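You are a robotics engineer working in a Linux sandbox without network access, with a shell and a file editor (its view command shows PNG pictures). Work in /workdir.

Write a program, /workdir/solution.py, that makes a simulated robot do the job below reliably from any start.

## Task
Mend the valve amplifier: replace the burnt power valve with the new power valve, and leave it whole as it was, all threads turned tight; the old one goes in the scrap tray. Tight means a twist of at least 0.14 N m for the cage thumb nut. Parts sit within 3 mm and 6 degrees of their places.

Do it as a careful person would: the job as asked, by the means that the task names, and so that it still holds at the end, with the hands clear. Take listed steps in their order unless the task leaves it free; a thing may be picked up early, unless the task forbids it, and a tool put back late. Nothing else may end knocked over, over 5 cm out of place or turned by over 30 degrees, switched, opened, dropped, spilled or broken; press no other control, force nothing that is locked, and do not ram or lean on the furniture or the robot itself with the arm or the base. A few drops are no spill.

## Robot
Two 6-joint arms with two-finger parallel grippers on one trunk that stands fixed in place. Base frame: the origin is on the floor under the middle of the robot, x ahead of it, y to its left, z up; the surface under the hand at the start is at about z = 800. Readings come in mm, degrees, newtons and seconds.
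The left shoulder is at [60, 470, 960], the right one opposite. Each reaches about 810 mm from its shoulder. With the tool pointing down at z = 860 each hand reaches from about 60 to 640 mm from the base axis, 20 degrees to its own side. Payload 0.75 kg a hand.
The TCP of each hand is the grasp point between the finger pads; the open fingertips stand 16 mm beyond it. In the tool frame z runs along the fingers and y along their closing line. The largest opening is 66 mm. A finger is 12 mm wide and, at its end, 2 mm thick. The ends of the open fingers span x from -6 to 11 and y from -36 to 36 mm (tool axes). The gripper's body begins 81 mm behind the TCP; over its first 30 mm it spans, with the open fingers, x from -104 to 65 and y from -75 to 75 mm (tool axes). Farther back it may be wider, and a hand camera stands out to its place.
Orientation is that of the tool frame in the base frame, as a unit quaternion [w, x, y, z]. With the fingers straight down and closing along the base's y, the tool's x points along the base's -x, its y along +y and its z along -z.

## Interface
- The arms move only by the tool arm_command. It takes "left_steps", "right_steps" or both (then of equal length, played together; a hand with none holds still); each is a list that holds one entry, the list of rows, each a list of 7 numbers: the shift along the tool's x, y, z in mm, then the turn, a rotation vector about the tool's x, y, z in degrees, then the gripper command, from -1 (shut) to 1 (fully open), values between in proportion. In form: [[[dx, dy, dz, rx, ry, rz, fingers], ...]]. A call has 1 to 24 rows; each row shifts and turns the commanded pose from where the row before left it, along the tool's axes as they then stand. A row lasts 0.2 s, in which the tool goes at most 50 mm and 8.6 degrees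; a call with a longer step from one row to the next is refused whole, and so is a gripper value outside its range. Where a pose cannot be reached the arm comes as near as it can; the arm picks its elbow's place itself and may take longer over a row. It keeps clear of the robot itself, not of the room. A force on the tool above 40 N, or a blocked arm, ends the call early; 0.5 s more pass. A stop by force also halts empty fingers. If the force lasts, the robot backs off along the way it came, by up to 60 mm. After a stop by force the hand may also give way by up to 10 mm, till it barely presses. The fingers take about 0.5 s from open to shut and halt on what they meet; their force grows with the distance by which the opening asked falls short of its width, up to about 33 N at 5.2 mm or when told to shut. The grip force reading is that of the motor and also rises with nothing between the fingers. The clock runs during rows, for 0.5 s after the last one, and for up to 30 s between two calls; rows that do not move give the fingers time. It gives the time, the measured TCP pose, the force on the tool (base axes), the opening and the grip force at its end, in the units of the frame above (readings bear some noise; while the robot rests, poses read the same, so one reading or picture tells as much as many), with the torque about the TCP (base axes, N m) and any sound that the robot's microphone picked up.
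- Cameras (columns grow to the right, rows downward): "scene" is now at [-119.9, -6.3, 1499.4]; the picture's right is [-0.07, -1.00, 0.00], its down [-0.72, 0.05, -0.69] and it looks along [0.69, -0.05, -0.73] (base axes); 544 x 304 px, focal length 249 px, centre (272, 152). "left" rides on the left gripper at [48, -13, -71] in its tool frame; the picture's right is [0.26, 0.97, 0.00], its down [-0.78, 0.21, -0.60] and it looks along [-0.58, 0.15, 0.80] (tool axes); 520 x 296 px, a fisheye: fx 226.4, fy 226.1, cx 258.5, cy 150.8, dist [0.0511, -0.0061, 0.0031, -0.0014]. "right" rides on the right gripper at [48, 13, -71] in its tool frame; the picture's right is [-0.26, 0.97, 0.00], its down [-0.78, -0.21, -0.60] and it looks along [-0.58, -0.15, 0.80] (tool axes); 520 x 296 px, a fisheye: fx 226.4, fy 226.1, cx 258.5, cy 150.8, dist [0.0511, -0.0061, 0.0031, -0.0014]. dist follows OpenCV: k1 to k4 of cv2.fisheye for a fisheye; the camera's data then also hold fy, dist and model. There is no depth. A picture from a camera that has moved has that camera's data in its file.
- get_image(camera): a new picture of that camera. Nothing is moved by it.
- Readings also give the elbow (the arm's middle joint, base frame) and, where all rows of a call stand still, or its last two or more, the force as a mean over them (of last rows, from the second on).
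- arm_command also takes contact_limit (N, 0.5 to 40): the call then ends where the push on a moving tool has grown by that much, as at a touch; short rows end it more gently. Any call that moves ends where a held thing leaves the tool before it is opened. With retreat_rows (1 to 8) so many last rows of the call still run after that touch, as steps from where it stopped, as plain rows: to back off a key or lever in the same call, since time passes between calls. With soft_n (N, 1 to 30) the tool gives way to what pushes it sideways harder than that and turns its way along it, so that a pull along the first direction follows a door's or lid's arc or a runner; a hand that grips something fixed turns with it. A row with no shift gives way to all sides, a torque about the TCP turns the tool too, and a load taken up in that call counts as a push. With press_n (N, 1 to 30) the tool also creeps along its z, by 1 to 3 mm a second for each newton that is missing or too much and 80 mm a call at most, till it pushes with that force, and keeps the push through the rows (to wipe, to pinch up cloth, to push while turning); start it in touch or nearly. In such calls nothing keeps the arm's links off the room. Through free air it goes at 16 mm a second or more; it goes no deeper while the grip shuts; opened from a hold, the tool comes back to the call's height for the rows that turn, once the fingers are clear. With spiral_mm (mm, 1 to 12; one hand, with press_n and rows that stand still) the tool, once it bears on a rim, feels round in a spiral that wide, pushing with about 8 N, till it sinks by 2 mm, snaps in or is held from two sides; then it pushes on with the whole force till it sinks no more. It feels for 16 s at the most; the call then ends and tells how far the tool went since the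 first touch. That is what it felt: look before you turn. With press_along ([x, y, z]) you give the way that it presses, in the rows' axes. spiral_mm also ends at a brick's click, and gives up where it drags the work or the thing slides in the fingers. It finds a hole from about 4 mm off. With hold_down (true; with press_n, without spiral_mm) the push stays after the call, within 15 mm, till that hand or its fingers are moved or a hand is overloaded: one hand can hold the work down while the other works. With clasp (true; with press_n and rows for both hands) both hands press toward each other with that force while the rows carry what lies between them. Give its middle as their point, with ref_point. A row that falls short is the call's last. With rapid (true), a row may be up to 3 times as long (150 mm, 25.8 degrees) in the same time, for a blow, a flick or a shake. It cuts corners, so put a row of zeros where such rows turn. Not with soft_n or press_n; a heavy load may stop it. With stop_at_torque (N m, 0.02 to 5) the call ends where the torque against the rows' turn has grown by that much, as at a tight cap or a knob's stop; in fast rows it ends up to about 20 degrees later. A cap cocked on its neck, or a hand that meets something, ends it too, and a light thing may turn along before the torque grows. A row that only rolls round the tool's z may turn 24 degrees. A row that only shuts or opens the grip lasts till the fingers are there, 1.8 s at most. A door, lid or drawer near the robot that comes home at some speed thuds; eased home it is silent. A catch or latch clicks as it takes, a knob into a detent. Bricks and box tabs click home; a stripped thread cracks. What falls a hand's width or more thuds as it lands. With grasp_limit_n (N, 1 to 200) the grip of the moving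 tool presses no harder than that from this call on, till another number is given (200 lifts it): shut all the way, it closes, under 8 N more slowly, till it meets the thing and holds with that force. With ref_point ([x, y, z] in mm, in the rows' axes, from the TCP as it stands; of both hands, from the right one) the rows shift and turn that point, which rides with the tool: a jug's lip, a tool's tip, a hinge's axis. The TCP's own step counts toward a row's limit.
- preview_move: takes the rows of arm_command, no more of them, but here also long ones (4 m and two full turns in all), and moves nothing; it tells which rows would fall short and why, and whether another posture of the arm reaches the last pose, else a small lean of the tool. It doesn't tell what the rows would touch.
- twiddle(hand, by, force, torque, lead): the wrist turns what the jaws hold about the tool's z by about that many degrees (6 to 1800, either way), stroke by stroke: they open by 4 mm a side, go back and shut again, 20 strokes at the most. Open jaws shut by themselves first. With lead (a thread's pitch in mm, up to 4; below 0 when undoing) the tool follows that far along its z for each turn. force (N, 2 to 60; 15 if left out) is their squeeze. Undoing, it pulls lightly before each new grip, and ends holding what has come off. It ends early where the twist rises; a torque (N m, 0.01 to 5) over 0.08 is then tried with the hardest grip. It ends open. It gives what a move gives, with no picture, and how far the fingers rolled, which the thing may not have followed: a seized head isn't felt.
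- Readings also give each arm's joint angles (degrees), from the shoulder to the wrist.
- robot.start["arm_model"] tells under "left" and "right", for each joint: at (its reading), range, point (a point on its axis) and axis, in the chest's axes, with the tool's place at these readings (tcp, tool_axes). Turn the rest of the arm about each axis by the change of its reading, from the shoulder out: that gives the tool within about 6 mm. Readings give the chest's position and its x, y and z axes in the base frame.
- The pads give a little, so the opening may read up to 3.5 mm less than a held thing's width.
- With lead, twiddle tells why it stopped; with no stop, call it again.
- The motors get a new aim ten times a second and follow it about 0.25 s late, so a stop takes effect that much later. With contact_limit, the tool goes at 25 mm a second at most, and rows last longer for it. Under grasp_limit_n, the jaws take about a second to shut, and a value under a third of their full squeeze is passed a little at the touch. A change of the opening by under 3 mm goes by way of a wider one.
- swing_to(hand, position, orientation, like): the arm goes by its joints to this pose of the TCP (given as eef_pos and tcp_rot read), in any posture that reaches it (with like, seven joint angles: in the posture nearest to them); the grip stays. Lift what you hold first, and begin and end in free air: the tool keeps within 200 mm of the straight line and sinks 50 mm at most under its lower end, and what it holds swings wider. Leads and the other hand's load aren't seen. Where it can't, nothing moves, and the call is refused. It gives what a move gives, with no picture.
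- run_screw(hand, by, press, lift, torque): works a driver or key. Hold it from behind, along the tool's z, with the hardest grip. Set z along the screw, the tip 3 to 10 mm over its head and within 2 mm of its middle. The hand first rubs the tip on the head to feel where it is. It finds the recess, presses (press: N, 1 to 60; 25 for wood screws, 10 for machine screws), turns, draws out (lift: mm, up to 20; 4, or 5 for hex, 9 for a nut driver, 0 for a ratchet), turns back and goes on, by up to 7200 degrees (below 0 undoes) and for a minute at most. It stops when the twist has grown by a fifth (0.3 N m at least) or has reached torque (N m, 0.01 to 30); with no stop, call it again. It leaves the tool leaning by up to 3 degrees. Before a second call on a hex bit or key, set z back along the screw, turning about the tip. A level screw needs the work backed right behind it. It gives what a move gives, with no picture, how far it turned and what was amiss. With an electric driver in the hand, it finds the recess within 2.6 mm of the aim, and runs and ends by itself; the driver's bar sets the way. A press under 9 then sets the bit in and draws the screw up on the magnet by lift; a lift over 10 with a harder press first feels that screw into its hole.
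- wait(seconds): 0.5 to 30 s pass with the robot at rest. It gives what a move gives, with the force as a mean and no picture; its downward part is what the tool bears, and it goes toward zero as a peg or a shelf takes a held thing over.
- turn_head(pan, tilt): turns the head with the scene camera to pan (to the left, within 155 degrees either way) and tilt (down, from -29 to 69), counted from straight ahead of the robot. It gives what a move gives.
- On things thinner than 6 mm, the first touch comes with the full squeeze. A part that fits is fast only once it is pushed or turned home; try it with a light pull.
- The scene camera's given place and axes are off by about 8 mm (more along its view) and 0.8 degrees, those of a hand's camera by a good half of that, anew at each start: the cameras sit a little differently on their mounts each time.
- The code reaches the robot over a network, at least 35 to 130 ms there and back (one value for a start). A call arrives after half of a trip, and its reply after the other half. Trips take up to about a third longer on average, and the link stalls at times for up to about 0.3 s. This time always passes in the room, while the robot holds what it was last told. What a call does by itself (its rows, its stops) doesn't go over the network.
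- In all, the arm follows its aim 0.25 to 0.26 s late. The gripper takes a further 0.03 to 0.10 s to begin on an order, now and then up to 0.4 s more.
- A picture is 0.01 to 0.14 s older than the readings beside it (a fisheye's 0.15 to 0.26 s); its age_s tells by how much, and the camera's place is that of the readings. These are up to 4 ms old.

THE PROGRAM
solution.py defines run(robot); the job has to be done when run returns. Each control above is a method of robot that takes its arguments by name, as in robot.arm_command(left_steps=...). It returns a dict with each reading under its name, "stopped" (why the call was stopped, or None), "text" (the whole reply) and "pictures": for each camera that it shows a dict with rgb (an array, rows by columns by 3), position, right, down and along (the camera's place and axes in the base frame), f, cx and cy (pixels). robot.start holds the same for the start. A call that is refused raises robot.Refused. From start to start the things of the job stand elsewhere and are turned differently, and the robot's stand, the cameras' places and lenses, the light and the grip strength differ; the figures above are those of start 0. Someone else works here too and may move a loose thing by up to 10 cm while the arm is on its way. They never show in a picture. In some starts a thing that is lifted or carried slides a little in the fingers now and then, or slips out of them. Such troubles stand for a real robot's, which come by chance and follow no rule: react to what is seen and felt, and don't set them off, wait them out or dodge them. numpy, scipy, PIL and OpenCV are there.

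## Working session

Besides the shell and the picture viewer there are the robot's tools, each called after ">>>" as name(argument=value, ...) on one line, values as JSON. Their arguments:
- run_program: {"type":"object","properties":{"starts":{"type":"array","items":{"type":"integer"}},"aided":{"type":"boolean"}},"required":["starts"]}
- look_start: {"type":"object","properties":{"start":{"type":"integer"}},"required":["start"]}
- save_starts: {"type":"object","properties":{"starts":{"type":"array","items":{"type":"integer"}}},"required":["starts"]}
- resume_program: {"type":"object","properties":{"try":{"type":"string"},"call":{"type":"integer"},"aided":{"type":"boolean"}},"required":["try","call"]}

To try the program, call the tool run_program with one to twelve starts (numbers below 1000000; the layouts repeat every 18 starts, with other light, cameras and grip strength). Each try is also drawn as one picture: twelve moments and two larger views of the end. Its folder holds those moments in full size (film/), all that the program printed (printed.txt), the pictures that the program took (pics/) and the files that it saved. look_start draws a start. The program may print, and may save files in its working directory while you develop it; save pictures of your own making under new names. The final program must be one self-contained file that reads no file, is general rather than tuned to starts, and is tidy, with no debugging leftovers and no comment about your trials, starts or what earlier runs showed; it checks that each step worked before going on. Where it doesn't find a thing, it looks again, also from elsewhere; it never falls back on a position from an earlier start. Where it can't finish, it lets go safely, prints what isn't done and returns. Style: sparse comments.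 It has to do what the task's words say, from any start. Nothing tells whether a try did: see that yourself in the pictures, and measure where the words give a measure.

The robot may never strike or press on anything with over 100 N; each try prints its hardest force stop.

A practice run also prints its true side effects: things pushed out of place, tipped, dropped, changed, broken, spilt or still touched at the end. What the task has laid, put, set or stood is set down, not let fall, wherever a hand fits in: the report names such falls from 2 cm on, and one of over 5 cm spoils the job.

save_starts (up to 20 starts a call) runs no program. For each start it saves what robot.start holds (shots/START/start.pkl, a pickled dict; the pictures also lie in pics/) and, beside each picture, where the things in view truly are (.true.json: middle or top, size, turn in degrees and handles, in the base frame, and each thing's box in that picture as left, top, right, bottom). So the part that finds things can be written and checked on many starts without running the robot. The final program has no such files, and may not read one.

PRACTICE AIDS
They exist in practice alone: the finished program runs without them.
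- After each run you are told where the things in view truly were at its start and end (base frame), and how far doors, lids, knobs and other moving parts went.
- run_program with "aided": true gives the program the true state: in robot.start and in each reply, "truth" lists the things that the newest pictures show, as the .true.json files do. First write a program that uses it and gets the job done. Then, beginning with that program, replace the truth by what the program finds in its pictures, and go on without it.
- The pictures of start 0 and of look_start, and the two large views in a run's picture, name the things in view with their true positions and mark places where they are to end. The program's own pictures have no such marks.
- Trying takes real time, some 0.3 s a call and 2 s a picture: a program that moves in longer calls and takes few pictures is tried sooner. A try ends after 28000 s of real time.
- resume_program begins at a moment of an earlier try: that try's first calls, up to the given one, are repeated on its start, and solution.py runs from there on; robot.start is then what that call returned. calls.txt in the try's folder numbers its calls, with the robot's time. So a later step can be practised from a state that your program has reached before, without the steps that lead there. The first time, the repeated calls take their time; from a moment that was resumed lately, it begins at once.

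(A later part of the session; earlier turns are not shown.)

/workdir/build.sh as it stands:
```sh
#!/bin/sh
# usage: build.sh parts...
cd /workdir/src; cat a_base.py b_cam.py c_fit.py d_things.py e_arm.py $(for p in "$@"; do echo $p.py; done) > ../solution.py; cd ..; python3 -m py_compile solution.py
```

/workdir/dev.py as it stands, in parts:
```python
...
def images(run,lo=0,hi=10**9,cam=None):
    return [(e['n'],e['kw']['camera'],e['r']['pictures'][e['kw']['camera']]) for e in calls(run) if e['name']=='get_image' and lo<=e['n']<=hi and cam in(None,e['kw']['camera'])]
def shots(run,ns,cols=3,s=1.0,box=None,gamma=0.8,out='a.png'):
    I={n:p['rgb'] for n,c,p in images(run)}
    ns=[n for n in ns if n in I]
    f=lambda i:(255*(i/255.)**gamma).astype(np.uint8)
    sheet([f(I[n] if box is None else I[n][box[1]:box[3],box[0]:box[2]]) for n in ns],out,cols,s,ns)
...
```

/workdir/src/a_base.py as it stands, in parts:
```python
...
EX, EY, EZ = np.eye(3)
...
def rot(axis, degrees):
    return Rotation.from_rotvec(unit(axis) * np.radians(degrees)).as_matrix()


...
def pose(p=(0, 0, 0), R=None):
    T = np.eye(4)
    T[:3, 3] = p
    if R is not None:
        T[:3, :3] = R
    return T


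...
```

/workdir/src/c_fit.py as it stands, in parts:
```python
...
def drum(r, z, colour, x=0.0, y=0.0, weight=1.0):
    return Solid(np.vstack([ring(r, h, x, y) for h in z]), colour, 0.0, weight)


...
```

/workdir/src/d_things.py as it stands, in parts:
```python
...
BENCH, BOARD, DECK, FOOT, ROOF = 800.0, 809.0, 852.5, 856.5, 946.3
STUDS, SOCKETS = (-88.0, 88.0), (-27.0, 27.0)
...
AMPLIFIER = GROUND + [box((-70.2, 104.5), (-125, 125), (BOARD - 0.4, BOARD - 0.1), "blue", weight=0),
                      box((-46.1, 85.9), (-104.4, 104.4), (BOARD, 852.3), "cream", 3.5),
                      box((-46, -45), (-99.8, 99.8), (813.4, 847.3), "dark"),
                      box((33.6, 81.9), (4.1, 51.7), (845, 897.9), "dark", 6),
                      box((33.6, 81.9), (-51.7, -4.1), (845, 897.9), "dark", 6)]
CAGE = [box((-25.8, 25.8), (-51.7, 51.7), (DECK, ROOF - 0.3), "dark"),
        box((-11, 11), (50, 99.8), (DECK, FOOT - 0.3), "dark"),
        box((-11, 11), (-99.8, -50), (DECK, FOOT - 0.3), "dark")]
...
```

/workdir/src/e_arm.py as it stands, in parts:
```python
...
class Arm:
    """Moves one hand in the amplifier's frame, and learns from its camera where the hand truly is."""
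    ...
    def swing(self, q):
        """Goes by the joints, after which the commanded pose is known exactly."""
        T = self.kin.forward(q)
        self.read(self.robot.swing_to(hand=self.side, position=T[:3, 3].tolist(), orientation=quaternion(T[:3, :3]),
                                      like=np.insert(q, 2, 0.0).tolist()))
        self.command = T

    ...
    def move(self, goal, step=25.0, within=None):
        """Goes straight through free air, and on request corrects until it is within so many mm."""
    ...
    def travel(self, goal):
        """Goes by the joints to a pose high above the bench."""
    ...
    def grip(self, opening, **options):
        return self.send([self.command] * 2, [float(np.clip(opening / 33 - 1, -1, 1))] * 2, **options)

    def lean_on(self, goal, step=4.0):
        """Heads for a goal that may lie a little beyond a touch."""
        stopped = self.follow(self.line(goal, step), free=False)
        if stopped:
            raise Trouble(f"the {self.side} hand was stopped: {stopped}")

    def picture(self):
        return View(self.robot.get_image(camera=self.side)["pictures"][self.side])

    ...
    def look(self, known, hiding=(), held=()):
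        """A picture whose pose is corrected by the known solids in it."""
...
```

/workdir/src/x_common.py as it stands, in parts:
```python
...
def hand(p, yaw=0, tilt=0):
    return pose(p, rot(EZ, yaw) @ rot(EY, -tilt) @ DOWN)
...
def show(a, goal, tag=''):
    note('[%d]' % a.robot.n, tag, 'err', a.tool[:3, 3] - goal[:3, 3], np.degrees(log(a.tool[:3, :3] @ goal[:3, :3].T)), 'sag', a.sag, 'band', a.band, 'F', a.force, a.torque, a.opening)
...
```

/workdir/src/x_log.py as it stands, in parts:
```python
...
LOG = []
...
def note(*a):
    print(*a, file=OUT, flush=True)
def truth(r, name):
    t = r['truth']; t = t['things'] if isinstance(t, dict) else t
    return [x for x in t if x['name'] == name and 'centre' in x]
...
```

```bash
cd /workdir && cat src/x_exp6.py dev.py; ls runs; cat shots/0/pics/*scene.true.json 2>/dev/null | head -c 5000
```

```text
def shifted(T, dx=0, dy=0, dz=0): return pose((dx, dy, dz)) @ T
def over(x, y, z): return hand((x, y, z), -90 * np.sign(y))
def strokes(a, way, count, squeeze):
    C, loose, tight = a.command, 27 / 33 - 1, squeeze / 33 - 1
    turns = [-16] + [-16, -15.7, 0, 15.7, 16, 15.8, 0, -15.8] * count + [0, 0, 0, 0]
    jaws = [loose] + ([loose] + [tight] * 4 + [loose] * 3) * count + [loose] * 4
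    turns[-6:-4] = [8, 0.1]
    return a.send([roll(C, way * d) for d in turns], jaws)
def rise(a, y, guess):
    T = pose((0, y, FOOT + guess))
    v = a.look(AMPLIFIER + CAGE, placed(NUT, T))
    f = fit([(v, AMPLIFIER + CAGE + v.others[1:])], NUT, T, T[:3, 3], spread((0.4, 0.4, 3), 0.1), (6, 4, 3, 2.5))
    note('nut', f.T[:3, 3] - (0, y, FOOT), round(f.share, 2), f.count, nuts())
    return f.T[2, 3] - FOOT
def undo(a, y):
    a.travel(over(0, y, 1000)); a.look(WHOLE); a.grip(30)
    a.move(over(0, y, 900), within=1); h = rise(a, y, 0)
    for k in range(30):
        G = over(0, y, 878 + h); a.move(G, step=5, within=0.7); show(a, G)
        if h > 4:
            a.grip(0); G = a.tool
            for dz in (3, 6):
                a.lean_on(shifted(G, dz=dz)); show(a, G, 'pull')
                if a.force[2] < -7: break
            else:
                break
            a.lean_on(G); a.grip(27); G = over(0, y, 878 + h); a.move(G, step=5, within=0.7)
        n = 12 if h < 3.8 else 4
        note(strokes(a, -1, n, 17)); show(a, G, 'strokes'); h = rise(a, y, h + n * 0.06)
    a.move(over(0, y, 896), step=5); a.move(over(36, y, 894), step=10); a.move(over(36, y, 878), step=5, within=1); a.look(AMPLIFIER + CAGE)
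    for z in (875, 873.5, 872): 
        G = over(36, y, z); a.lean_on(G); show(a, G, 'set')
        if a.force[2] > 5: break
    a.grip(30); a.move(over(36, y, 900), step=8); a.look(AMPLIFIER + CAGE); note(nuts())
    a.move(hand((0, y + np.sign(y) * 6, 905), -90 * np.sign(y)) if abs(y) else 0); a.look(AMPLIFIER + CAGE)
    a.move(over(0, y, 1000))
def run(robot):
    arms = begin(robot)
    L, R = arms['left'], arms['right']
    L.travel(hand((-40, 60, 1050))); L.look(WHOLE)
    undo(L, 88)
    L.travel(hand((-125, 250, 1100)))
    R.travel(hand((-60, -120, 1030))); R.look(WHOLE)
    undo(R, -88)
    R.travel(hand((-125, -410, 1100)))
import pickle,numpy as np,cv2
from PIL import Image
np.set_printoptions(precision=2,suppress=True,linewidth=200)
def load(run):
    return pickle.load(open(f'/workdir/runs/{run}/log.pkl','rb'))
def pics(run,tag=None,side=None):
    return [e for e in load(run)['log'] if e['kind']=='pic' and (tag is None or e['tag'].startswith(tag)) and (side is None or e['cam']==side)]
def sheet(ims,out,cols=2,s=1.0,labels=None):
    ims=[cv2.resize(i,None,fx=s,fy=s,interpolation=cv2.INTER_CUBIC) if s!=1 else i.copy() for i in ims]
    h,w=max(i.shape[0] for i in ims),max(i.shape[1] for i in ims)
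    W=np.zeros((h*((len(ims)+cols-1)//cols),w*cols,3),np.uint8)
    for k,i in enumerate(ims):
        i=np.ascontiguousarray(i if i.ndim==3 else np.dstack([i]*3))
        cv2.putText(i,str(labels[k] if labels else k),(3,14),0,0.45,(0,255,255),1)
        W[(k//cols)*h:(k//cols)*h+i.shape[0],(k%cols)*w:(k%cols)*w+i.shape[1]]=i
    Image.fromarray(W).save('/workdir/tmp/'+out)
def grid(im,s,box=None,step=20,gamma=1.0):
    l,t,r,b=box or (0,0,im.shape[1],im.shape[0])
    im=(255*(np.asarray(im,float)/255)**gamma).astype(np.uint8)
    o=cv2.resize(im[t:b,l:r],None,fx=s,fy=s,interpolation=cv2.INTER_CUBIC)
    for x in range(-(-l//step)*step,r,step):
        cv2.putText(o,str(x),(int((x-l+.5)*s)-10,o.shape[0]-4),0,0.35,(0,255,255),1)
        for y in range(-(-t//step)*step,b,step): cv2.circle(o,(int((x-l+.5)*s),int((y-t+.5)*s)),1,(0,255,255),-1)
    for y in range(-(-t//step)*step,b,step): cv2.putText(o,str(y),(2,int((y-t+.5)*s)+4),0,0.35,(0,255,255),1)
    return o
def overlay(g,view,solids,others=[],s=3,span=3,gamma=0.7,box=None):
    im=(255*(view.rgb/255)**gamma).astype(np.uint8)
    o=cv2.resize(im,None,fx=s,fy=s,interpolation=cv2.INTER_CUBIC)
    e=g['visible_edges'](view,solids,others)
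    if len(e.points):
        off,q=g['find_edges'](view,e,span)
        for p,a,b in zip(view.project(e.points),off,q):
            c=(0,255,0) if b>0.2 and abs(a)<1 else (255,160,0) if b>0.2 else (255,0,255)
            cv2.circle(o,(int(((p[0]+.5)*s-.5)*8),int(((p[1]+.5)*s-.5)*8)),8,c,-1,cv2.LINE_AA,3)
    if box is not None:
        l,t,r,b=[int(x*s) for x in box]; o=o[max(t,0):b,max(l,0):r]
    return o
def src(*names):
    return ''.join(open(f'/workdir/src/{n}.py').read() for n in names)
def calls(run): return [e for e in load(run)['log'] if e['kind']=='call']
def images(run,lo=0,hi=10**9,cam=None):
    return [(e['n'],e['kw']['camera'],e['r']['pictures'][e['kw']['camera']]) for e in calls(run) if e['name']=='get_image' and lo<=e['n']<=hi and cam in(None,e['kw']['camera'])]
def shots(run,ns,cols=3,s=1.0,box=None,gamma=0.8,out='a.png'):
    I={n:p['rgb'] for n,c,p in images(run)}
    ns=[n for n in ns if n in I]
    f=lambda i:(255*(i/255.)**gamma).astype(np.uint8)
    sheet([f(I[n] if box is None else I[n][box[1]:box[3],box[0]:box[2]]) for n in ns],out,cols,s,ns)
def looks(g,run):
    L=load(run)['log']; I={e['n']:e['r']['pictures'][e['kw']['camera']] for e in L if e['kind']=='call' and e['name']=='get_image'}
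    out={}
    for e in L:
        if e['kind']=='look':
            v=g['View'](I[e['n']]); v.T=e['T']; v.e=e; v.tool=e['T']@g['inv'](e['mount']); v.hand=g['placed'](g['fingers'](e['opening']),v.tool); out[e['n']]=v
    return out
002_start1
003_start0
004_start0
005_start0
005_start14
005_start16
006_start0
007_start0
008_start0
009_start0
009_start1
009_start3
010_start0
{"time_s": 0.0, "things": [{"name": "valve cage", "centre": [355.0, 80.0, 900.0], "size": [200.0, 52.0, 94.0], "yaw": -90.0, "tilt": 0, "foot_top_z": [853.0, 947.0], "box": [204, 157, 267, 191]}, {"name": "power valve", "centre": [355.0, 107.0, 895.0], "size": [30.0, 30.0, 79.0], "yaw": -90.0, "tilt": 0, "foot_top_z": [855.0, 934.0], "box": [220, 165, 231, 185]}, {"name": "power valve", "centre": [490.0, -143.0, 839.0], "size": [30.0, 30.0, 79.0], "yaw": 159.0, "tilt": 0, "foot_top_z": [800.0, 879.0], "box": [293, 143, 302, 160]}, {"name": "cage thumb nut", "centre": [355.0, 168.0, 864.0], "size": [22.0, 22.0, 14.0], "yaw": -90.0, "tilt": 0, "foot_top_z": [857.0, 871.0], "box": [203, 179, 211, 186]}, {"name": "cage thumb nut", "centre": [355.0, -8.0, 864.0], "size": [22.0, 22.0, 14.0], "yaw": -90.0, "tilt": 0, "foot_top_z": [857.0, 871.0], "box": [259, 175, 266, 183]}, {"name": "burnt power valve", "centre": [355.0, 53.0, 895.0], "size": [30.0, 30.0, 79.0], "yaw": -90.0, "tilt": 0, "foot_top_z": [855.0, 934.0], "box": [238, 164, 248, 184]}, {"name": "scrap tray", "top": [352.0, -142.0, 813.0], "size": [110.0, 80.0], "yaw": 121.0}, {"name": "valve amplifier", "centre": [375.0, 80.0, 854.0], "size": [210.0, 132.0, 90.0], "yaw": -90.0, "tilt": 0, "foot_top_z": [809.0, 899.0], "box": [201, 155, 269, 204]}, {"name": "amplifier service board", "centre": [360.0, 80.0, 812.0], "size": [540.0, 220.0, 25.0], "yaw":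 -90.0, "tilt": 0, "foot_top_z": [800.0, 825.0], "box": [146, 161, 323, 227]}, {"name": "scrap tray", "centre": [352.0, -142.0, 821.0], "size": [120.0, 90.0, 25.0], "yaw": 121.0, "tilt": 0, "foot_top_z": [809.0, 834.0], "box": [282, 168, 325, 204]}, {"name": "pickup bobbin", "centre": [525.0, 90.0, 807.0], "size": [70.0, 18.0, 14.0], "yaw": -87.0, "tilt": 0, "foot_top_z": [800.0, 814.0], "box": [226, 151, 245, 157]}, {"name": "cell tester", "centre": [550.0, 230.0, 814.0], "size": [85.0, 90.0, 28.0], "yaw": -90.0, "tilt": 0, "foot_top_z": [800.0, 828.0], "box": [186, 141, 210, 161]}, {"name": "pickup bobbin", "centre": [575.0, 90.0, 807.0], "size": [70.0, 18.0, 14.0], "yaw": -88.0, "tilt": 0, "foot_top_z": [800.0, 814.0], "box": [227, 142, 245, 149]}, {"name": "guitar bridge", "centre": [530.0, -25.0, 806.0], "size": [70.0, 22.0, 13.0], "yaw": -90.0, "tilt": 0, "foot_top_z": [800.0, 813.0], "box": [256, 149, 275, 155]}, {"name": "jack plug", "centre": [518.0, 350.0, 807.0], "size": [14.0, 14.0, 62.0], "yaw": -90.0, "tilt": 90, "foot_top_z": [800.0, 814.0], "box": [163, 151, 169, 166]}, {"name": "pick punch lever", "centre": [553.0, -250.0, 880.0], "handles": [[495.0, -250.0, 890.0]], "moves": "turns", "axis": [0.0, -1.0, 0.0], "pivot": [645.0, -250.0, 878.0], "now": -0.0, "shut_open": [0.0, 10.0], "box": [323, 127, 335, 146]}]}
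```

View /workdir/start0/pics/000_scene.png

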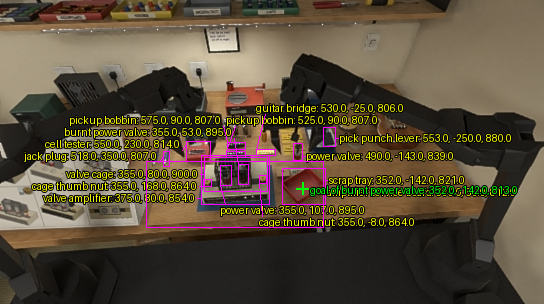

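```bash
cd /workdir && ls runs/010_start0 runs/010_start0/film | head -50; tail -5 runs/010_start0/calls.txt; python3 -c "
from dev import *
print([ (n,c) for n,c,p in images('010_start0')])
shots('010_start0',[6,8,107,112,249,251],cols=2,s=1.5)
"
```

```text
runs/010_start0:
calls.txt
film
film.png
log.pkl
notes.txt
pics
printed.txt
solution.py
state.pkl

runs/010_start0/film:
00_0s.png
01_23s.png
02_45s.png
03_73s.png
04_98s.png
05_130s.png
06_181s.png
07_227s.png
08_286s.png
09_362s.png
10_450s.png
11_553s.png
249 544.5 s get_image
250 546.4 s arm_command
251 546.5 s get_image
252 548.7 s arm_command
253 552.5 s arm_command
[(2, 'right'), (4, 'left'), (6, 'left'), (8, 'left'), (16, 'left'), (24, 'left'), (37, 'left'), (44, 'left'), (51, 'left'), (58, 'left'), (67, 'left'), (76, 'left'), (85, 'left'), (99, 'left'), (105, 'left'), (107, 'left'), (111, 'right'), (113, 'right'), (122, 'right'), (133, 'right'), (140, 'right'), (152, 'right'), (162, 'right'), (176, 'right'), (190, 'right'), (206, 'right'), (225, 'right'), (243, 'right'), (249, 'right'), (251, 'right')]
```

View /workdir/tmp/a.png

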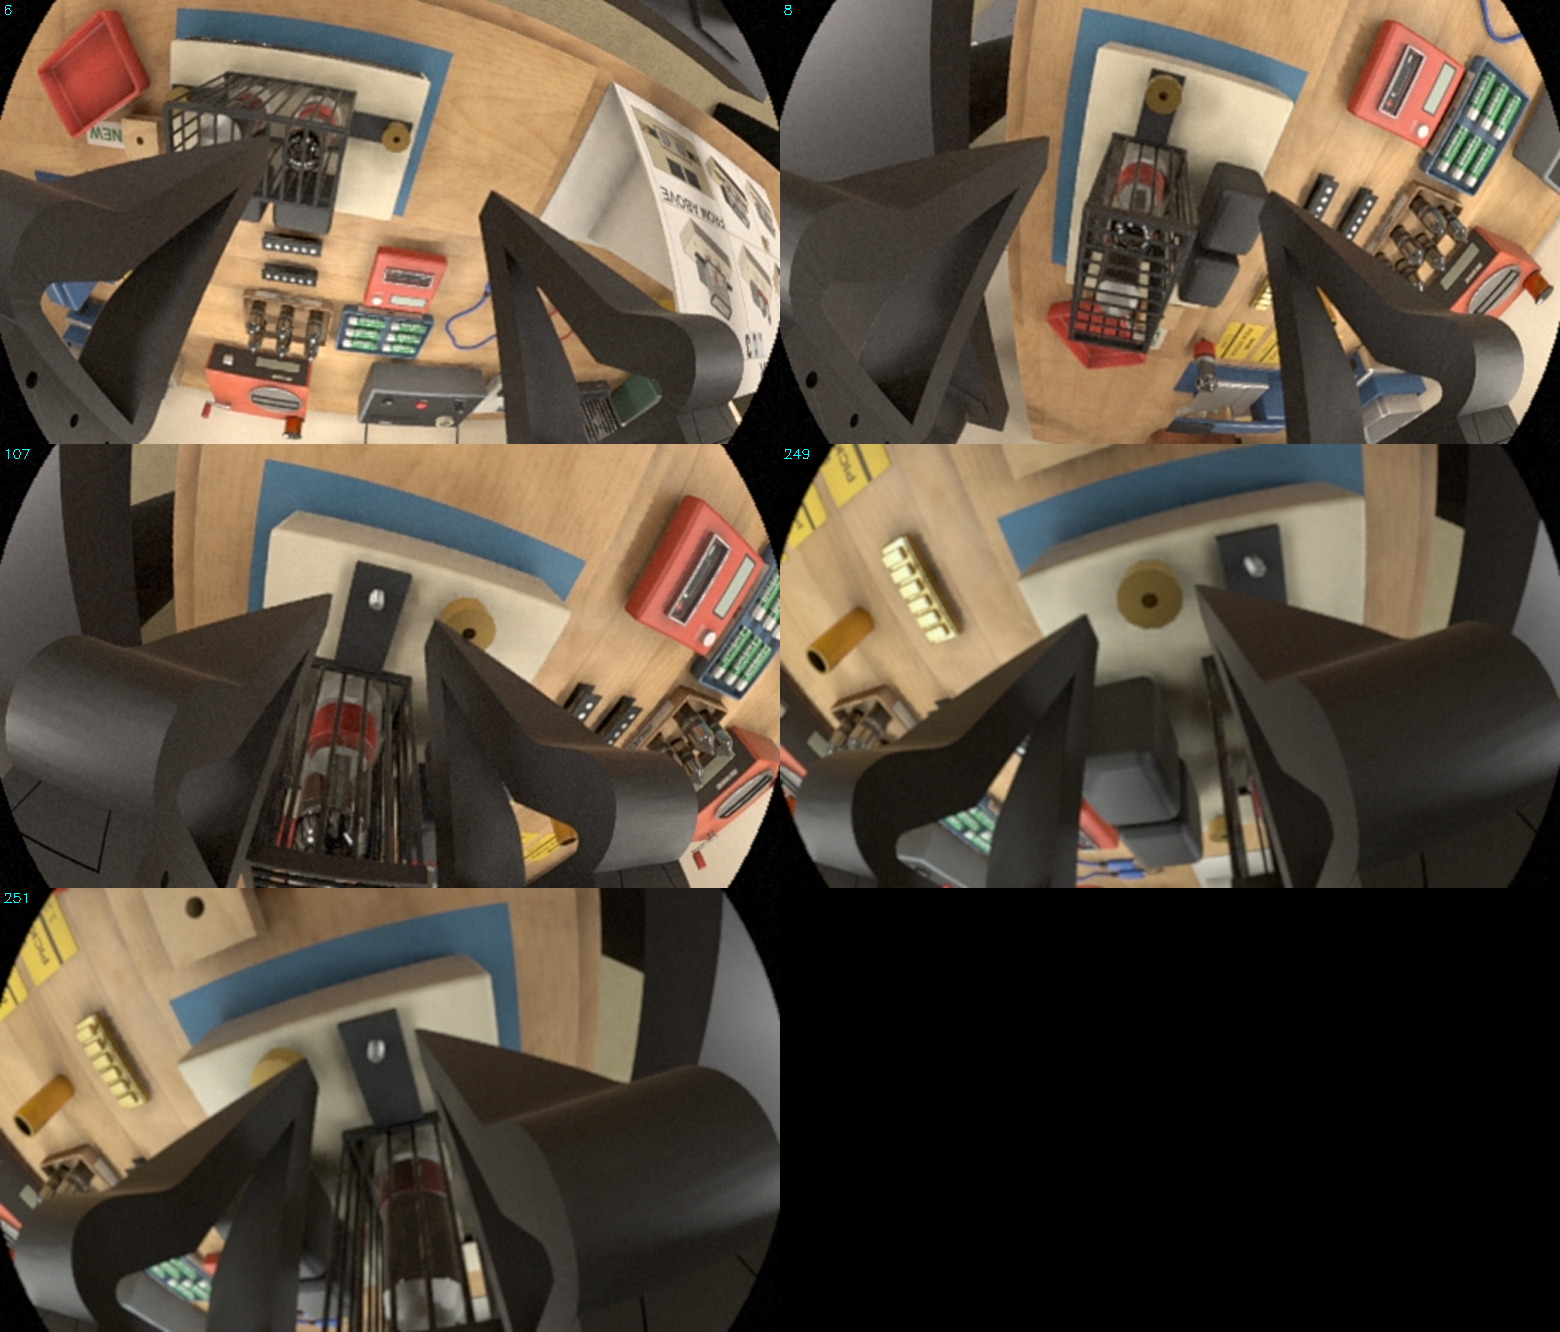

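```bash
cd /workdir && cat > src/x_exp7.py <<'EOF'
RESUME = ('010_start0', 253)
def shifted(T, dx=0, dy=0, dz=0): return pose((dx, dy, dz)) @ T
def where(name): return [t['centre'] + [t['yaw'], t['tilt']] for t in truth([e for e in LOG if e['kind'] == 'call' and e['name'] == 'get_image'][-1]['r'], name)]
TUBES = [drum(15, (852, 934), None, 0, y, 0) for y in SOCKETS]
PARKED = [drum(11, (852, 867), None, 36, y, 0) for y in STUDS]
def run(robot):
    L, R = Arm(robot, 'left'), Arm(robot, 'right')
    L.swing(L.q); R.swing(R.q)
    L.grip(66)
    L.travel(hand((0, 30, 1020), -90)); L.look(AMPLIFIER + CAGE, PARKED)
    L.move(hand((0, -3, 975), -90), within=1); L.look(AMPLIFIER + CAGE, PARKED)
    G = hand((0, -3, 936), -90)
    L.move(G, step=10, within=0.7); L.look(AMPLIFIER + CAGE, PARKED); L.move(G, within=0.7); show(L, G, 'at cage')
    L.grip(0); show(L, G, 'gripped'); L.look(AMPLIFIER + CAGE, PARKED); note(where('valve cage'))
    G = L.tool
    for dz in (3, 6, 9, 14):
        L.lean_on(shifted(G, dz=dz)); show(L, G, 'lift')
    L.picture(); note(where('valve cage'))
    L.move(shifted(G, dz=95), step=10); show(L, G, 'up'); L.picture(); note(where('valve cage'), where('valve amplifier'))
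    L.move(hand((5, 195, 1030), 0), step=25); L.picture(); note(where('valve cage'))
    z = 936 - DECK + BOARD
    L.move(hand((5, 195, z + 8), 0), step=15, within=1)
    for dz in (4, 2, 0, -2, -4):
        G = hand((5, 195, z + dz), 0); L.lean_on(G); show(L, G, 'set')
        if L.force[2] > 6: break
    L.grip(66); L.picture(); note(where('valve cage'))
    L.move(hand((5, 195, 950), 0)); L.picture()
    L.move(hand((-85, 195, 950), 0)); L.picture()
    L.move(hand((-85, 195, 860), 0)); L.picture()
    L.move(hand((-85, 195, 835), 0)); L.picture()
    L.move(hand((-85, 195, 1000), 0))
    L.move(hand((0, 30, 1000), 0)); L.look(AMPLIFIER, PARKED + TUBES)
    L.move(hand((-40, 0, 960), 0, 40)); L.look(AMPLIFIER, PARKED + TUBES)
    L.move(hand((-45, -20, 900), 0, 40)); L.look(AMPLIFIER, PARKED + TUBES)
    L.move(hand((-40, 0, 990), 0, 40))
    L.move(hand((0, -30, 980), -90, 0), within=1); L.look(AMPLIFIER, PARKED + TUBES)
    G = hand((0, -30, 915), -90, 0)
    L.move(G, step=10, within=0.7); L.look(AMPLIFIER, PARKED + TUBES); L.move(G, within=0.7); show(L, G, 'at valve')
    L.grip(0, grasp_limit_n=15); show(L, G, 'gripped'); L.picture(); note(where('burnt power valve'))
    G = L.tool
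    for dz in (2, 4, 6, 8, 10, 13, 16, 20, 25):
        L.lean_on(shifted(G, dz=dz)); show(L, G, 'pull')
        if dz in (4, 8, 13, 25): L.picture(); note(where('burnt power valve'), where('valve amplifier'))
EOF
./build.sh x_common x_exp7 x_log
```

```text
(no output)
```

>>> resume_program(try="010_start0", call=253, aided=true)

```text
start 0: the program ran to its end; ended at 666 s after 84 calls; force stops 0; side effects: va valve burnt is still touched; picture: runs/011_start0/film.png
truly, at the start (base frame, mm): valve cage middle [355.0, 80.0, 900.0], turned -90.0 degrees; power valve middle [355.0, 107.0, 895.0], turned -90.0 degrees; power valve middle [490.0, -143.0, 839.0], turned 159.0 degrees; cage thumb nut middle [355.0, 168.0, 864.0], turned -90.0 degrees; cage thumb nut middle [355.0, -8.0, 864.0], turned -90.0 degrees; burnt power valve middle [355.0, 53.0, 895.0], turned -90.0 degrees; scrap tray top [352.0, -142.0, 813.0], turned 121.0 degrees; valve amplifier middle [375.0, 80.0, 854.0], turned -90.0 degrees; amplifier service board middle [360.0, 80.0, 812.0], turned -90.0 degrees; scrap tray middle [352.0, -142.0, 821.0], turned 121.0 degrees; pickup bobbin middle [525.0, 90.0, 807.0], turned -87.0 degrees; cell tester middle [550.0, 230.0, 814.0], turned -90.0 degrees; pickup bobbin middle [575.0, 90.0, 807.0], turned -88.0 degrees; guitar bridge middle [530.0, -25.0, 806.0], turned -90.0 degrees; jack plug middle [518.0, 350.0, 807.0], turned -90.0 degrees; pick punch lever middle [553.0, -250.0, 880.0], turned to -0.0 degrees (shut 0.0, open 10.0)
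truly, at the end (base frame, mm): valve cage middle [350.0, 275.0, 856.0], turned 1.0 degrees; power valve middle [352.0, 107.0, 895.0], turned -89.0 degrees; power valve middle [490.0, -143.0, 839.0], turned 159.0 degrees; cage thumb nut middle [388.0, 168.0, 860.0], turned 24.0 degrees; cage thumb nut middle [391.0, -8.0, 860.0], turned -56.0 degrees; burnt power valve middle [354.0, 54.0, 917.0], turned -89.0 degrees; scrap tray top [352.0, -142.0, 813.0], turned 120.0 degrees; valve amplifier middle [373.0, 80.0, 854.0], turned -89.0 degrees; amplifier service board middle [360.0, 80.0, 812.0], turned -90.0 degrees; pickup bobbin middle [525.0, 90.0, 807.0], turned -87.0 degrees; scrap tray middle [352.0, -142.0, 821.0], turned 120.0 degrees; guitar bridge middle [530.0, -25.0, 806.0], turned -90.0 degrees; pickup bobbin middle [575.0, 90.0, 807.0], turned -88.0 degrees; brass slide middle [600.0, -25.0, 825.0], turned -90.0 degrees; cell tester test button middle [577.0, 202.0, 824.0], slid to -0.0 (shut 0.0, open 3.0); cell tester middle [550.0, 230.0, 814.0], turned -90.0 degrees
truly, parts that move: pick punch lever turns from 0 (shut) to 10 (open) degrees: -0 at the start, -0 to -0 on the way, -0 at the end; cell tester test button slides from 0 (shut) to 3 (open) mm: -0 at the start, -0 to -0 on the way, -0 at the end
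```

```bash
cd /workdir && sed 's/sag.*F \[/F [/; s/np.float64//' runs/011*/notes.txt; python3 -c "
from dev import *
ns=[n for n,c,p in images('011_start0')]; print(ns)
shots('011_start0',ns[:9],cols=3,s=1.2)
shots('011_start0',ns[9:],cols=3,s=1.2,out='b.png')
"
```

```text
  [258] look left True (146, (0.86), array([-1.5 , -0.13,  0.92]))
  [261] look left True (159, (0.91), array([-0.22, -0.02, -0.22]))
  [272] look left True (127, (0.84), array([-0.17, -0.49, -0.21]))
[275] at cage err [-0.11  0.01 -0.04] [-0.07  0.1  -0.07] F [-0.3  0.5 -1.2] [-0.01  0.    0.02] 65.7
[276] gripped err [-0.2   0.22 -0.03] [-0.07  0.1  -0.07] F [ 0.2 -1.9 -0.1] [ 0.04  0.   -0.02] 51.1
  [277] look left True (114, (0.85), array([-0.24,  0.39,  0.16]))
[[352.0, 80.0, 900.0, -89.0, 0]]
[278] lift err [ 0.3  -0.53  3.7 ] [-0.    0.   -0.01] F [-0.4  0.  -3.4] [-0.06 -0.06  0.03] 51.1
[279] lift err [0.42 0.06 5.42] [0.24 0.24 0.07] F [-1.3  0.7 -2.6] [-0.07 -0.08  0.01] 51.1
[280] lift err [0.02 0.27 5.82] [ 0.24  0.25 -0.01] F [ 2.5 -4.2 -1.3] [-0.02  0.02  0.01] 51.1
[281] lift err [ 0.24 -0.06 11.51] [ 0.4   0.08 -0.02] F [ 0.2  0.5 -3. ] [-0.08 -0.05 -0.02] 51.1
[[353.0, 80.0, 912.0, -89.0, 0]]
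[283] up err [ 0.77  0.16 89.82] [0.4  0.41 0.02] F [ 0.6 -1.1 -1.7] [-0.03  0.04 -0.01] 51.1
[[353.0, 81.0, 990.0, -89.0, 1]] [[373.0, 80.0, 854.0, -89.0, 0]]
[[350.0, 276.0, 995.0, 1.0, 0]]
[289] set err [0.17 0.32 0.49] [ 0.07  0.09 -0.18] F [0.2 0.2 0. ] [0.03 0.04 0.06] 51.1
[290] set err [ 0.25 -0.27  1.59] [ 0.08 -0.03  0.4 ] F [-0.4 -0.9  1. ] [0.07 0.06 0.02] 51.1
[291] set err [0.55 0.51 1.3 ] [-0.04  0.09 -0.17] F [ 0.3 -0.4  1.3] [0.05 0.07 0.01] 51.1
[292] set err [ 0.44 -0.17  1.7 ] [-0.04  0.09 -0.17] F [ 1.4 -0.4  5.7] [0.15 0.41 0.01] 51.1
[293] set err [ 0.64 -0.17  3.59] [-0.04 -0.03 -0.17] F [-1.2  0.4 14. ] [0.45 0.38 0.02] 51.1
[[350.0, 275.0, 856.0, 1.0, 0]]
  [306] look left True (79, (0.53), array([-0.01, -0.11, -0.27]))
  [308] look left True (64, (0.79), array([-1.77, -0.12, -0.48]))
  [310] look left True (171, (0.82), array([ 0.5 , -0.21,  0.17]))
  [314] look left True (85, (0.77), array([1.25, 0.36, 0.22]))
  [319] look left True (68, (0.58), array([ 0.15, -0.19, -0.05]))
[322] at valve err [-0.51  0.34  0.16] [ 0.15 -0.03 -0.35] F [-1.4  2.9 -1.6] [-0.05  0.01 -0.01] 66.1
[323] gripped err [-0.12  0.22 -0.23] [ 0.07  0.05 -0.03] F [-0.1 -0.2  1.1] [0.01 0.11 0.  ] 25.9
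[[353.0, 53.0, 895.0, -89.0, 0]]
[325] pull err [0.6  0.17 2.41] [0.08 0.08 0.07] F [-2.2  1.2 -1. ] [-0.07 -0.05  0.  ] 25.9
[326] pull err [0.11 0.39 2.11] [ 0.16  0.   -0.  ] F [ 3.8 -6.1 -1. ] [-0.08 -0.02 -0.05] 25.9
[[353.0, 53.0, 897.0, -89.0, 0]] [[373.0, 80.0, 854.0, -89.0, 0]]
[328] pull err [-0.09  0.28  4.12] [0.08 0.25 0.07] F [ 3.3 -2.  -0.6] [ 0.03  0.   -0.01] 25.9
[329] pull err [0.21 0.47 4.81] [0.16 0.17 0.07] F [ 0.3 -1.4 -1.9] [-0.14 -0.03  0.  ] 25.9
[[353.0, 53.0, 900.0, -89.0, 0]] [[373.0, 80.0, 854.0, -89.0, 0]]
[331] pull err [-0.08  0.38  6.91] [ 0.24  0.08 -0.01] F [ 1.2 -0.8 -1.1] [-0.09 -0.04 -0.01] 25.9
[332] pull err [-0.29 -0.03  9.72] [0.16 0.33 0.06] F [-1.   0.1 -2.2] [-0.08 -0.05  0.04] 25.9
[[353.0, 53.0, 904.0, -89.0, 0]] [[373.0, 80.0, 854.0, -89.0, 0]]
[334] pull err [ 0.25  1.55 11.12] [0.4  0.25 0.06] F [-0.1 -0.4 -1.7] [-0.1  -0.02  0.  ] 25.9
[335] pull err [-0.46  1.05 15.24] [0.4  0.57 0.05] F [ 0.5  0.  -3.3] [-0.04 -0.02 -0.02] 25.9
[336] pull err [ 0.56  0.9  21.73] [0.64 0.33 0.04] F [ 0.1  0.  -2.1] [-0.07 -0.02  0.  ] 25.9
[[354.0, 54.0, 917.0, -89.0, 0]] [[373.0, 80.0, 854.0, -89.0, 0]]
calls 337 cpu 1.902560437 clock 666.1
[258, 261, 272, 277, 282, 284, 286, 295, 297, 299, 301, 303, 306, 308, 310, 314, 319, 324, 327, 330, 333, 337]
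```

View /workdir/tmp/a.png

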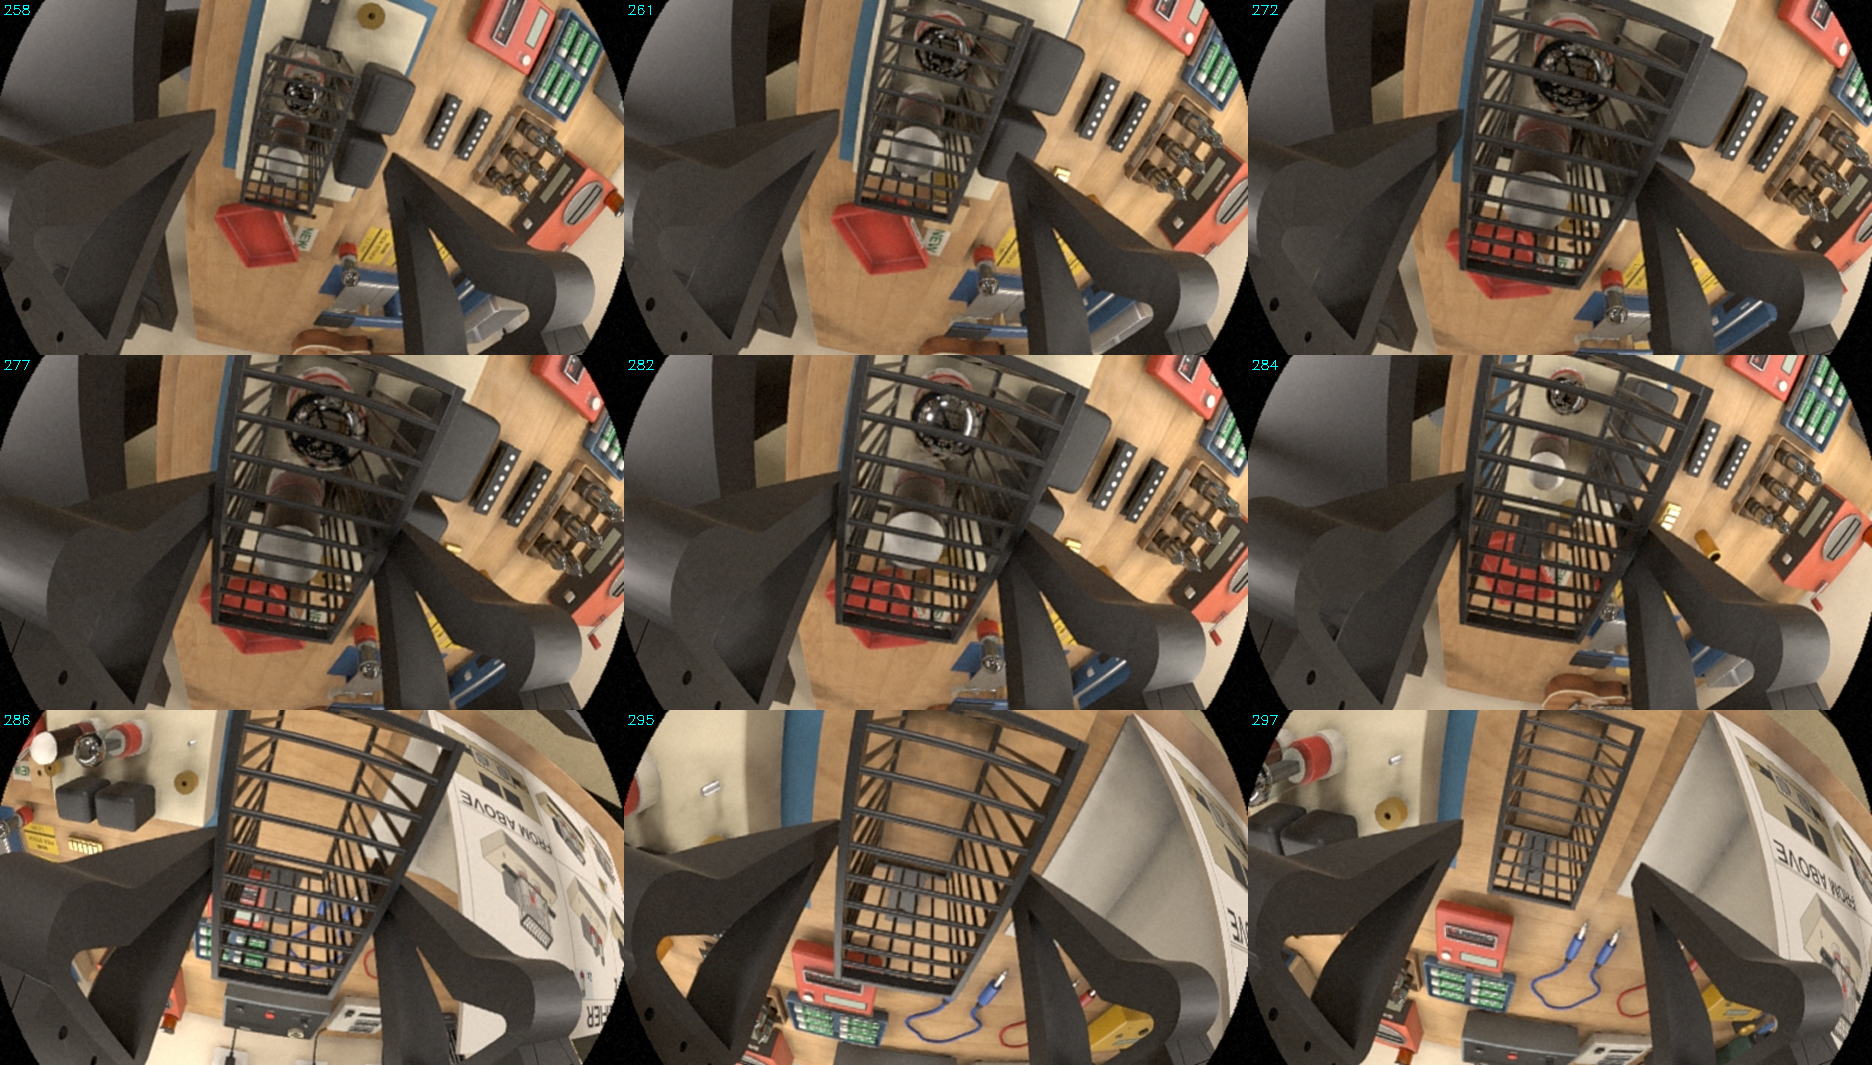

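View /workdir/tmp/b.png

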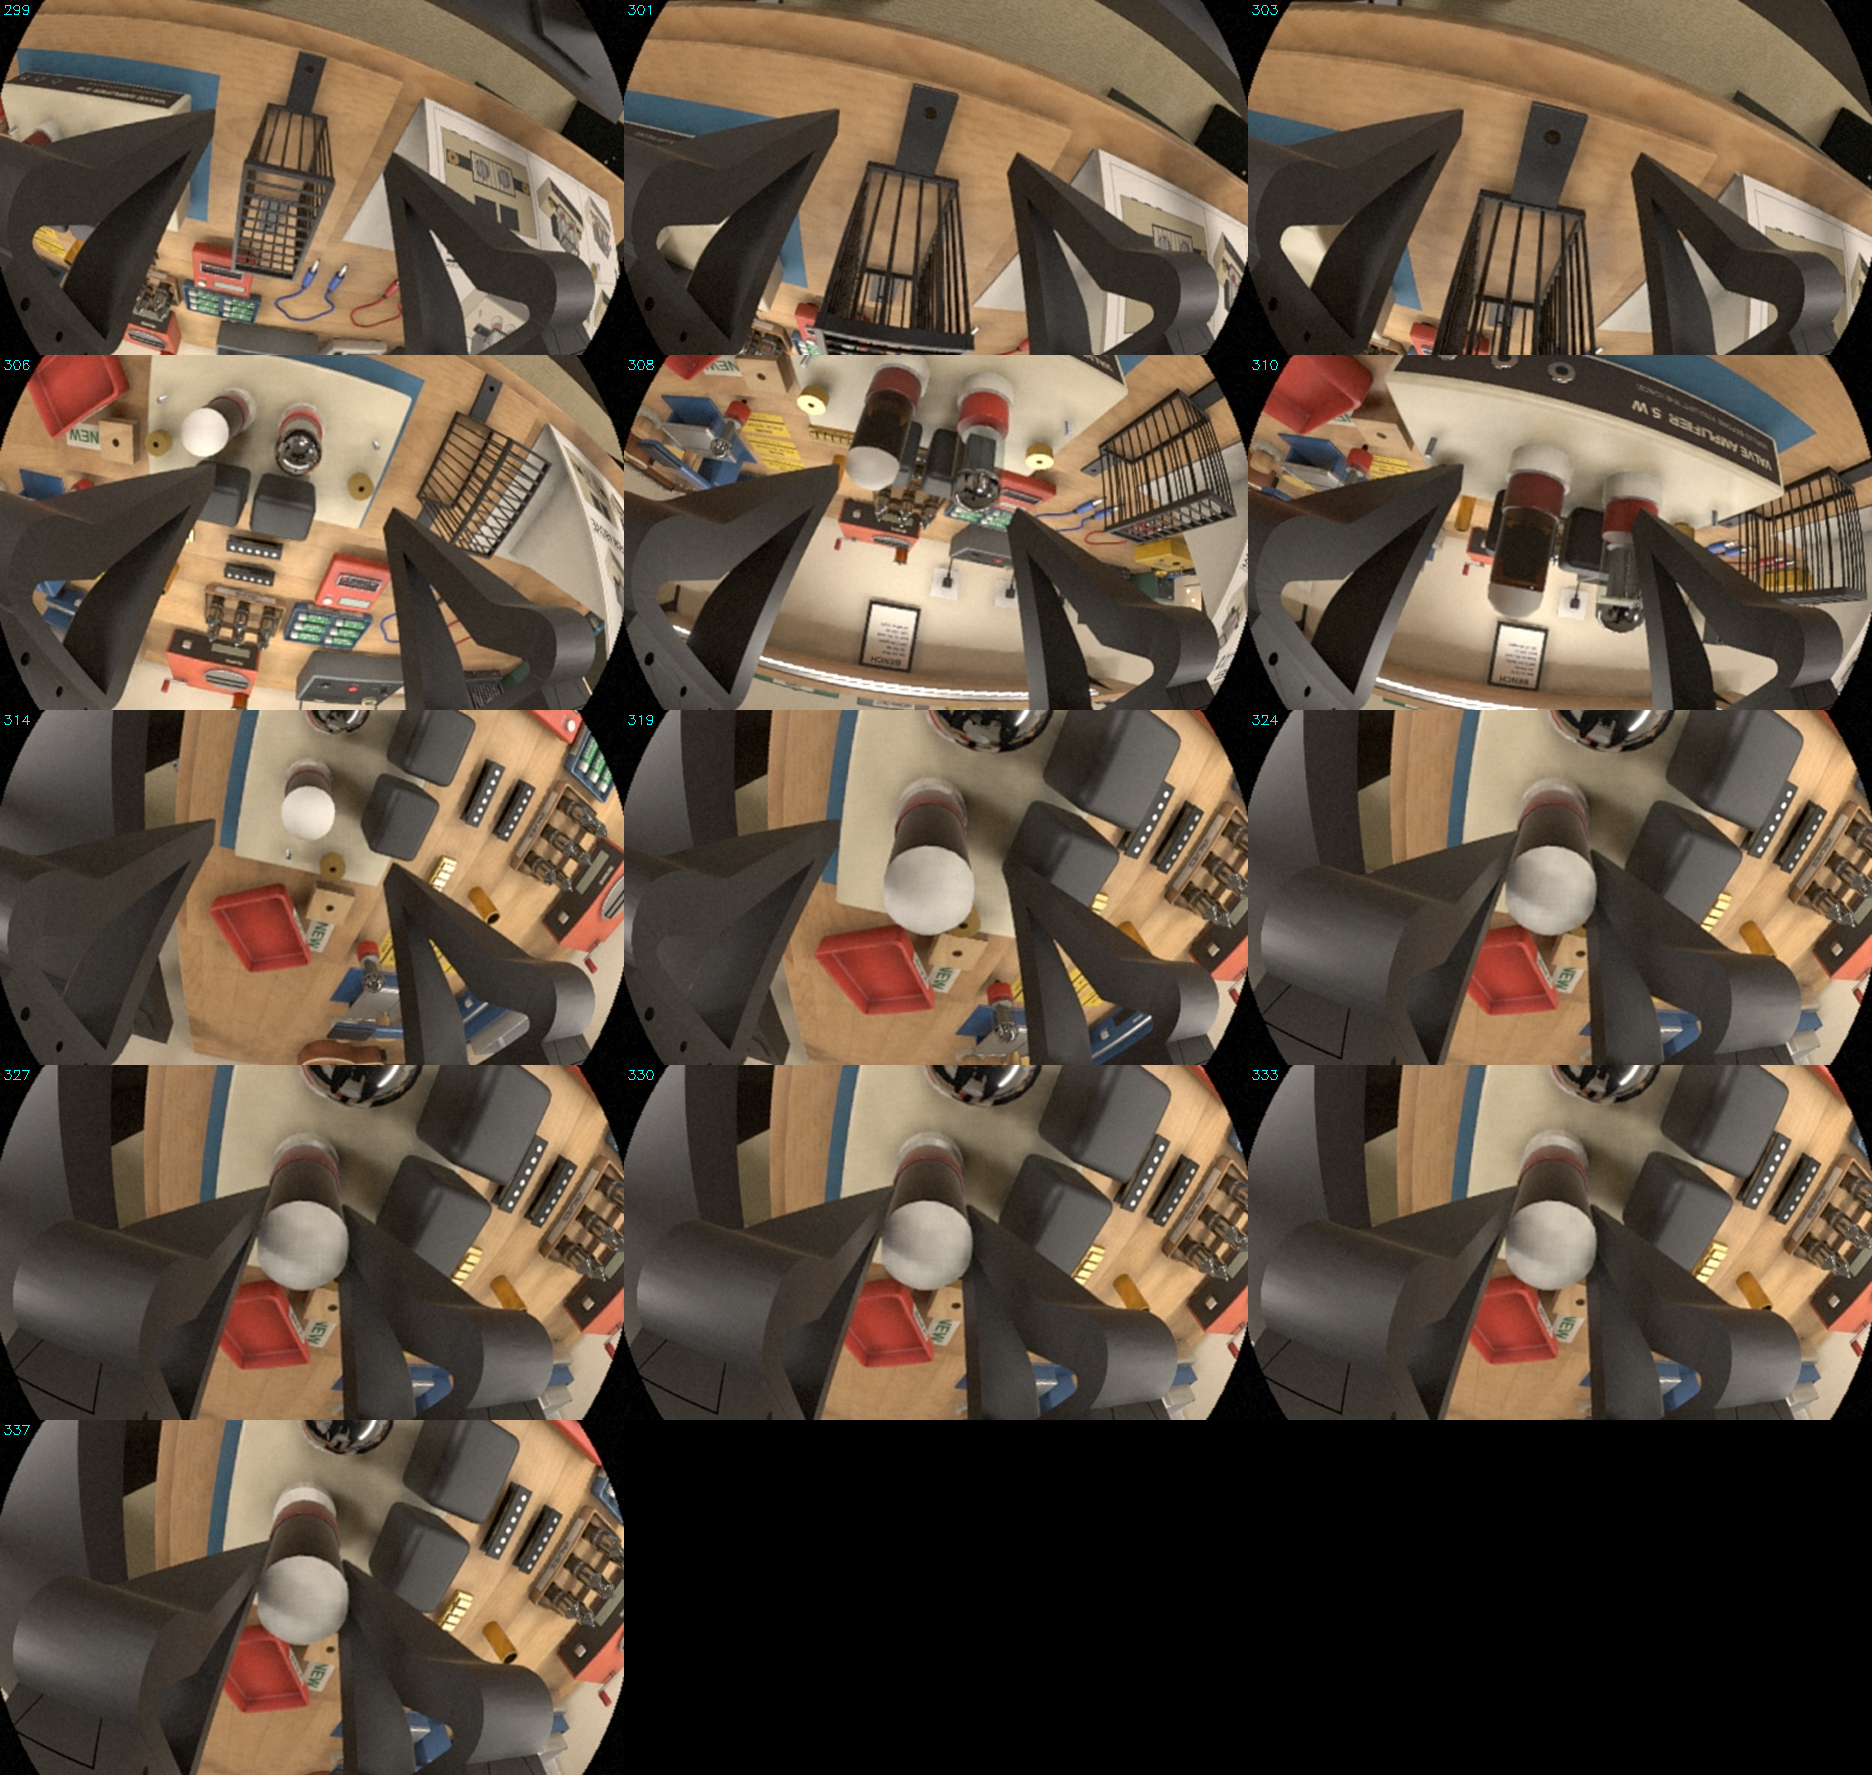

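```bash
cd /workdir && cat > src/x_exp8.py <<'EOF'
RESUME = ('011_start0', 337)
def shifted(T, dx=0, dy=0, dz=0): return pose((dx, dy, dz)) @ T
def where(name): return [t['centre'] + [t['yaw'], t['tilt']] for t in truth([e for e in LOG if e['kind'] == 'call' and e['name'] == 'get_image'][-1]['r'], name)]
TUBES = [drum(15, (852, 934), None, 0, 27, 0), drum(16, (852, 868), None, 0, -27, 0)]
PARKED = [drum(11, (852, 867), None, 36, y, 0) for y in STUDS]
def run(robot):
    L, R = Arm(robot, 'left'), Arm(robot, 'right')
    L.move(hand((0, -30, 1030), -90)); L.move(hand((-60, 130, 1060), -90))
    R.travel(hand((-40, -100, 1020), 90)); R.look(AMPLIFIER, PARKED + TUBES)
    R.move(hand((0, -40, 950), 45, 0)); R.look(AMPLIFIER, PARKED + TUBES)
    R.move(hand((0, -32, 895), 45, 0)); R.look(AMPLIFIER, PARKED + TUBES)
    R.move(hand((0, -32, 990), 45, 0))
    R.move(hand((-70, -120, 1000), 90, 0)); R.move(hand((-70, -110, 960), 90, 55))
    L.move(hand((-60, -10, 1040), -90, 0)); R.picture(); note(where('burnt power valve'))
    L.move(hand((-60, -10, 1040), -90, 45)); R.picture(); note(where('burnt power valve'))
    L.move(hand((-60, 20, 1010), -90, 80)); R.picture(); note(where('burnt power valve'))
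    L.move(hand((-60, 20, 1050), -90, 0))
    R.move(hand((-70, -200, 1020), 90, 0)); R.travel(hand((-125, -410, 1100)))
    for yaw, dx in ((-90, 0), (-45, 0), (0, 0), (-90, 1.5), (-90, 3)):
        L.move(hand((0, -30, 960), -90)); L.look(AMPLIFIER, PARKED + TUBES)
        G = pose((dx, -27, 0), rot(EZ, yaw + 90)) @ hand((0, -3, 915), -90, 0)
        L.move(shifted(G, dz=20), step=10, within=0.6); show(L, shifted(G, dz=20), 'over')
        for dz in (14, 11, 8, 6, 4, 2, 0, -2, -4):
            L.lean_on(shifted(G, dz=dz)); show(L, G, 'push %s %s' % (yaw, dx))
            if L.force[2] > 14: break
        L.picture(); note(where('burnt power valve'), where('valve amplifier'))
        for dz in (0, 1, 2, 3, 5):
            L.lean_on(shifted(L.tool, dz=1.5)); show(L, G, 'pull')
        L.move(shifted(G, dz=30), step=10)
EOF
./build.sh x_common x_exp8 x_log
```

```text
(no output)
```

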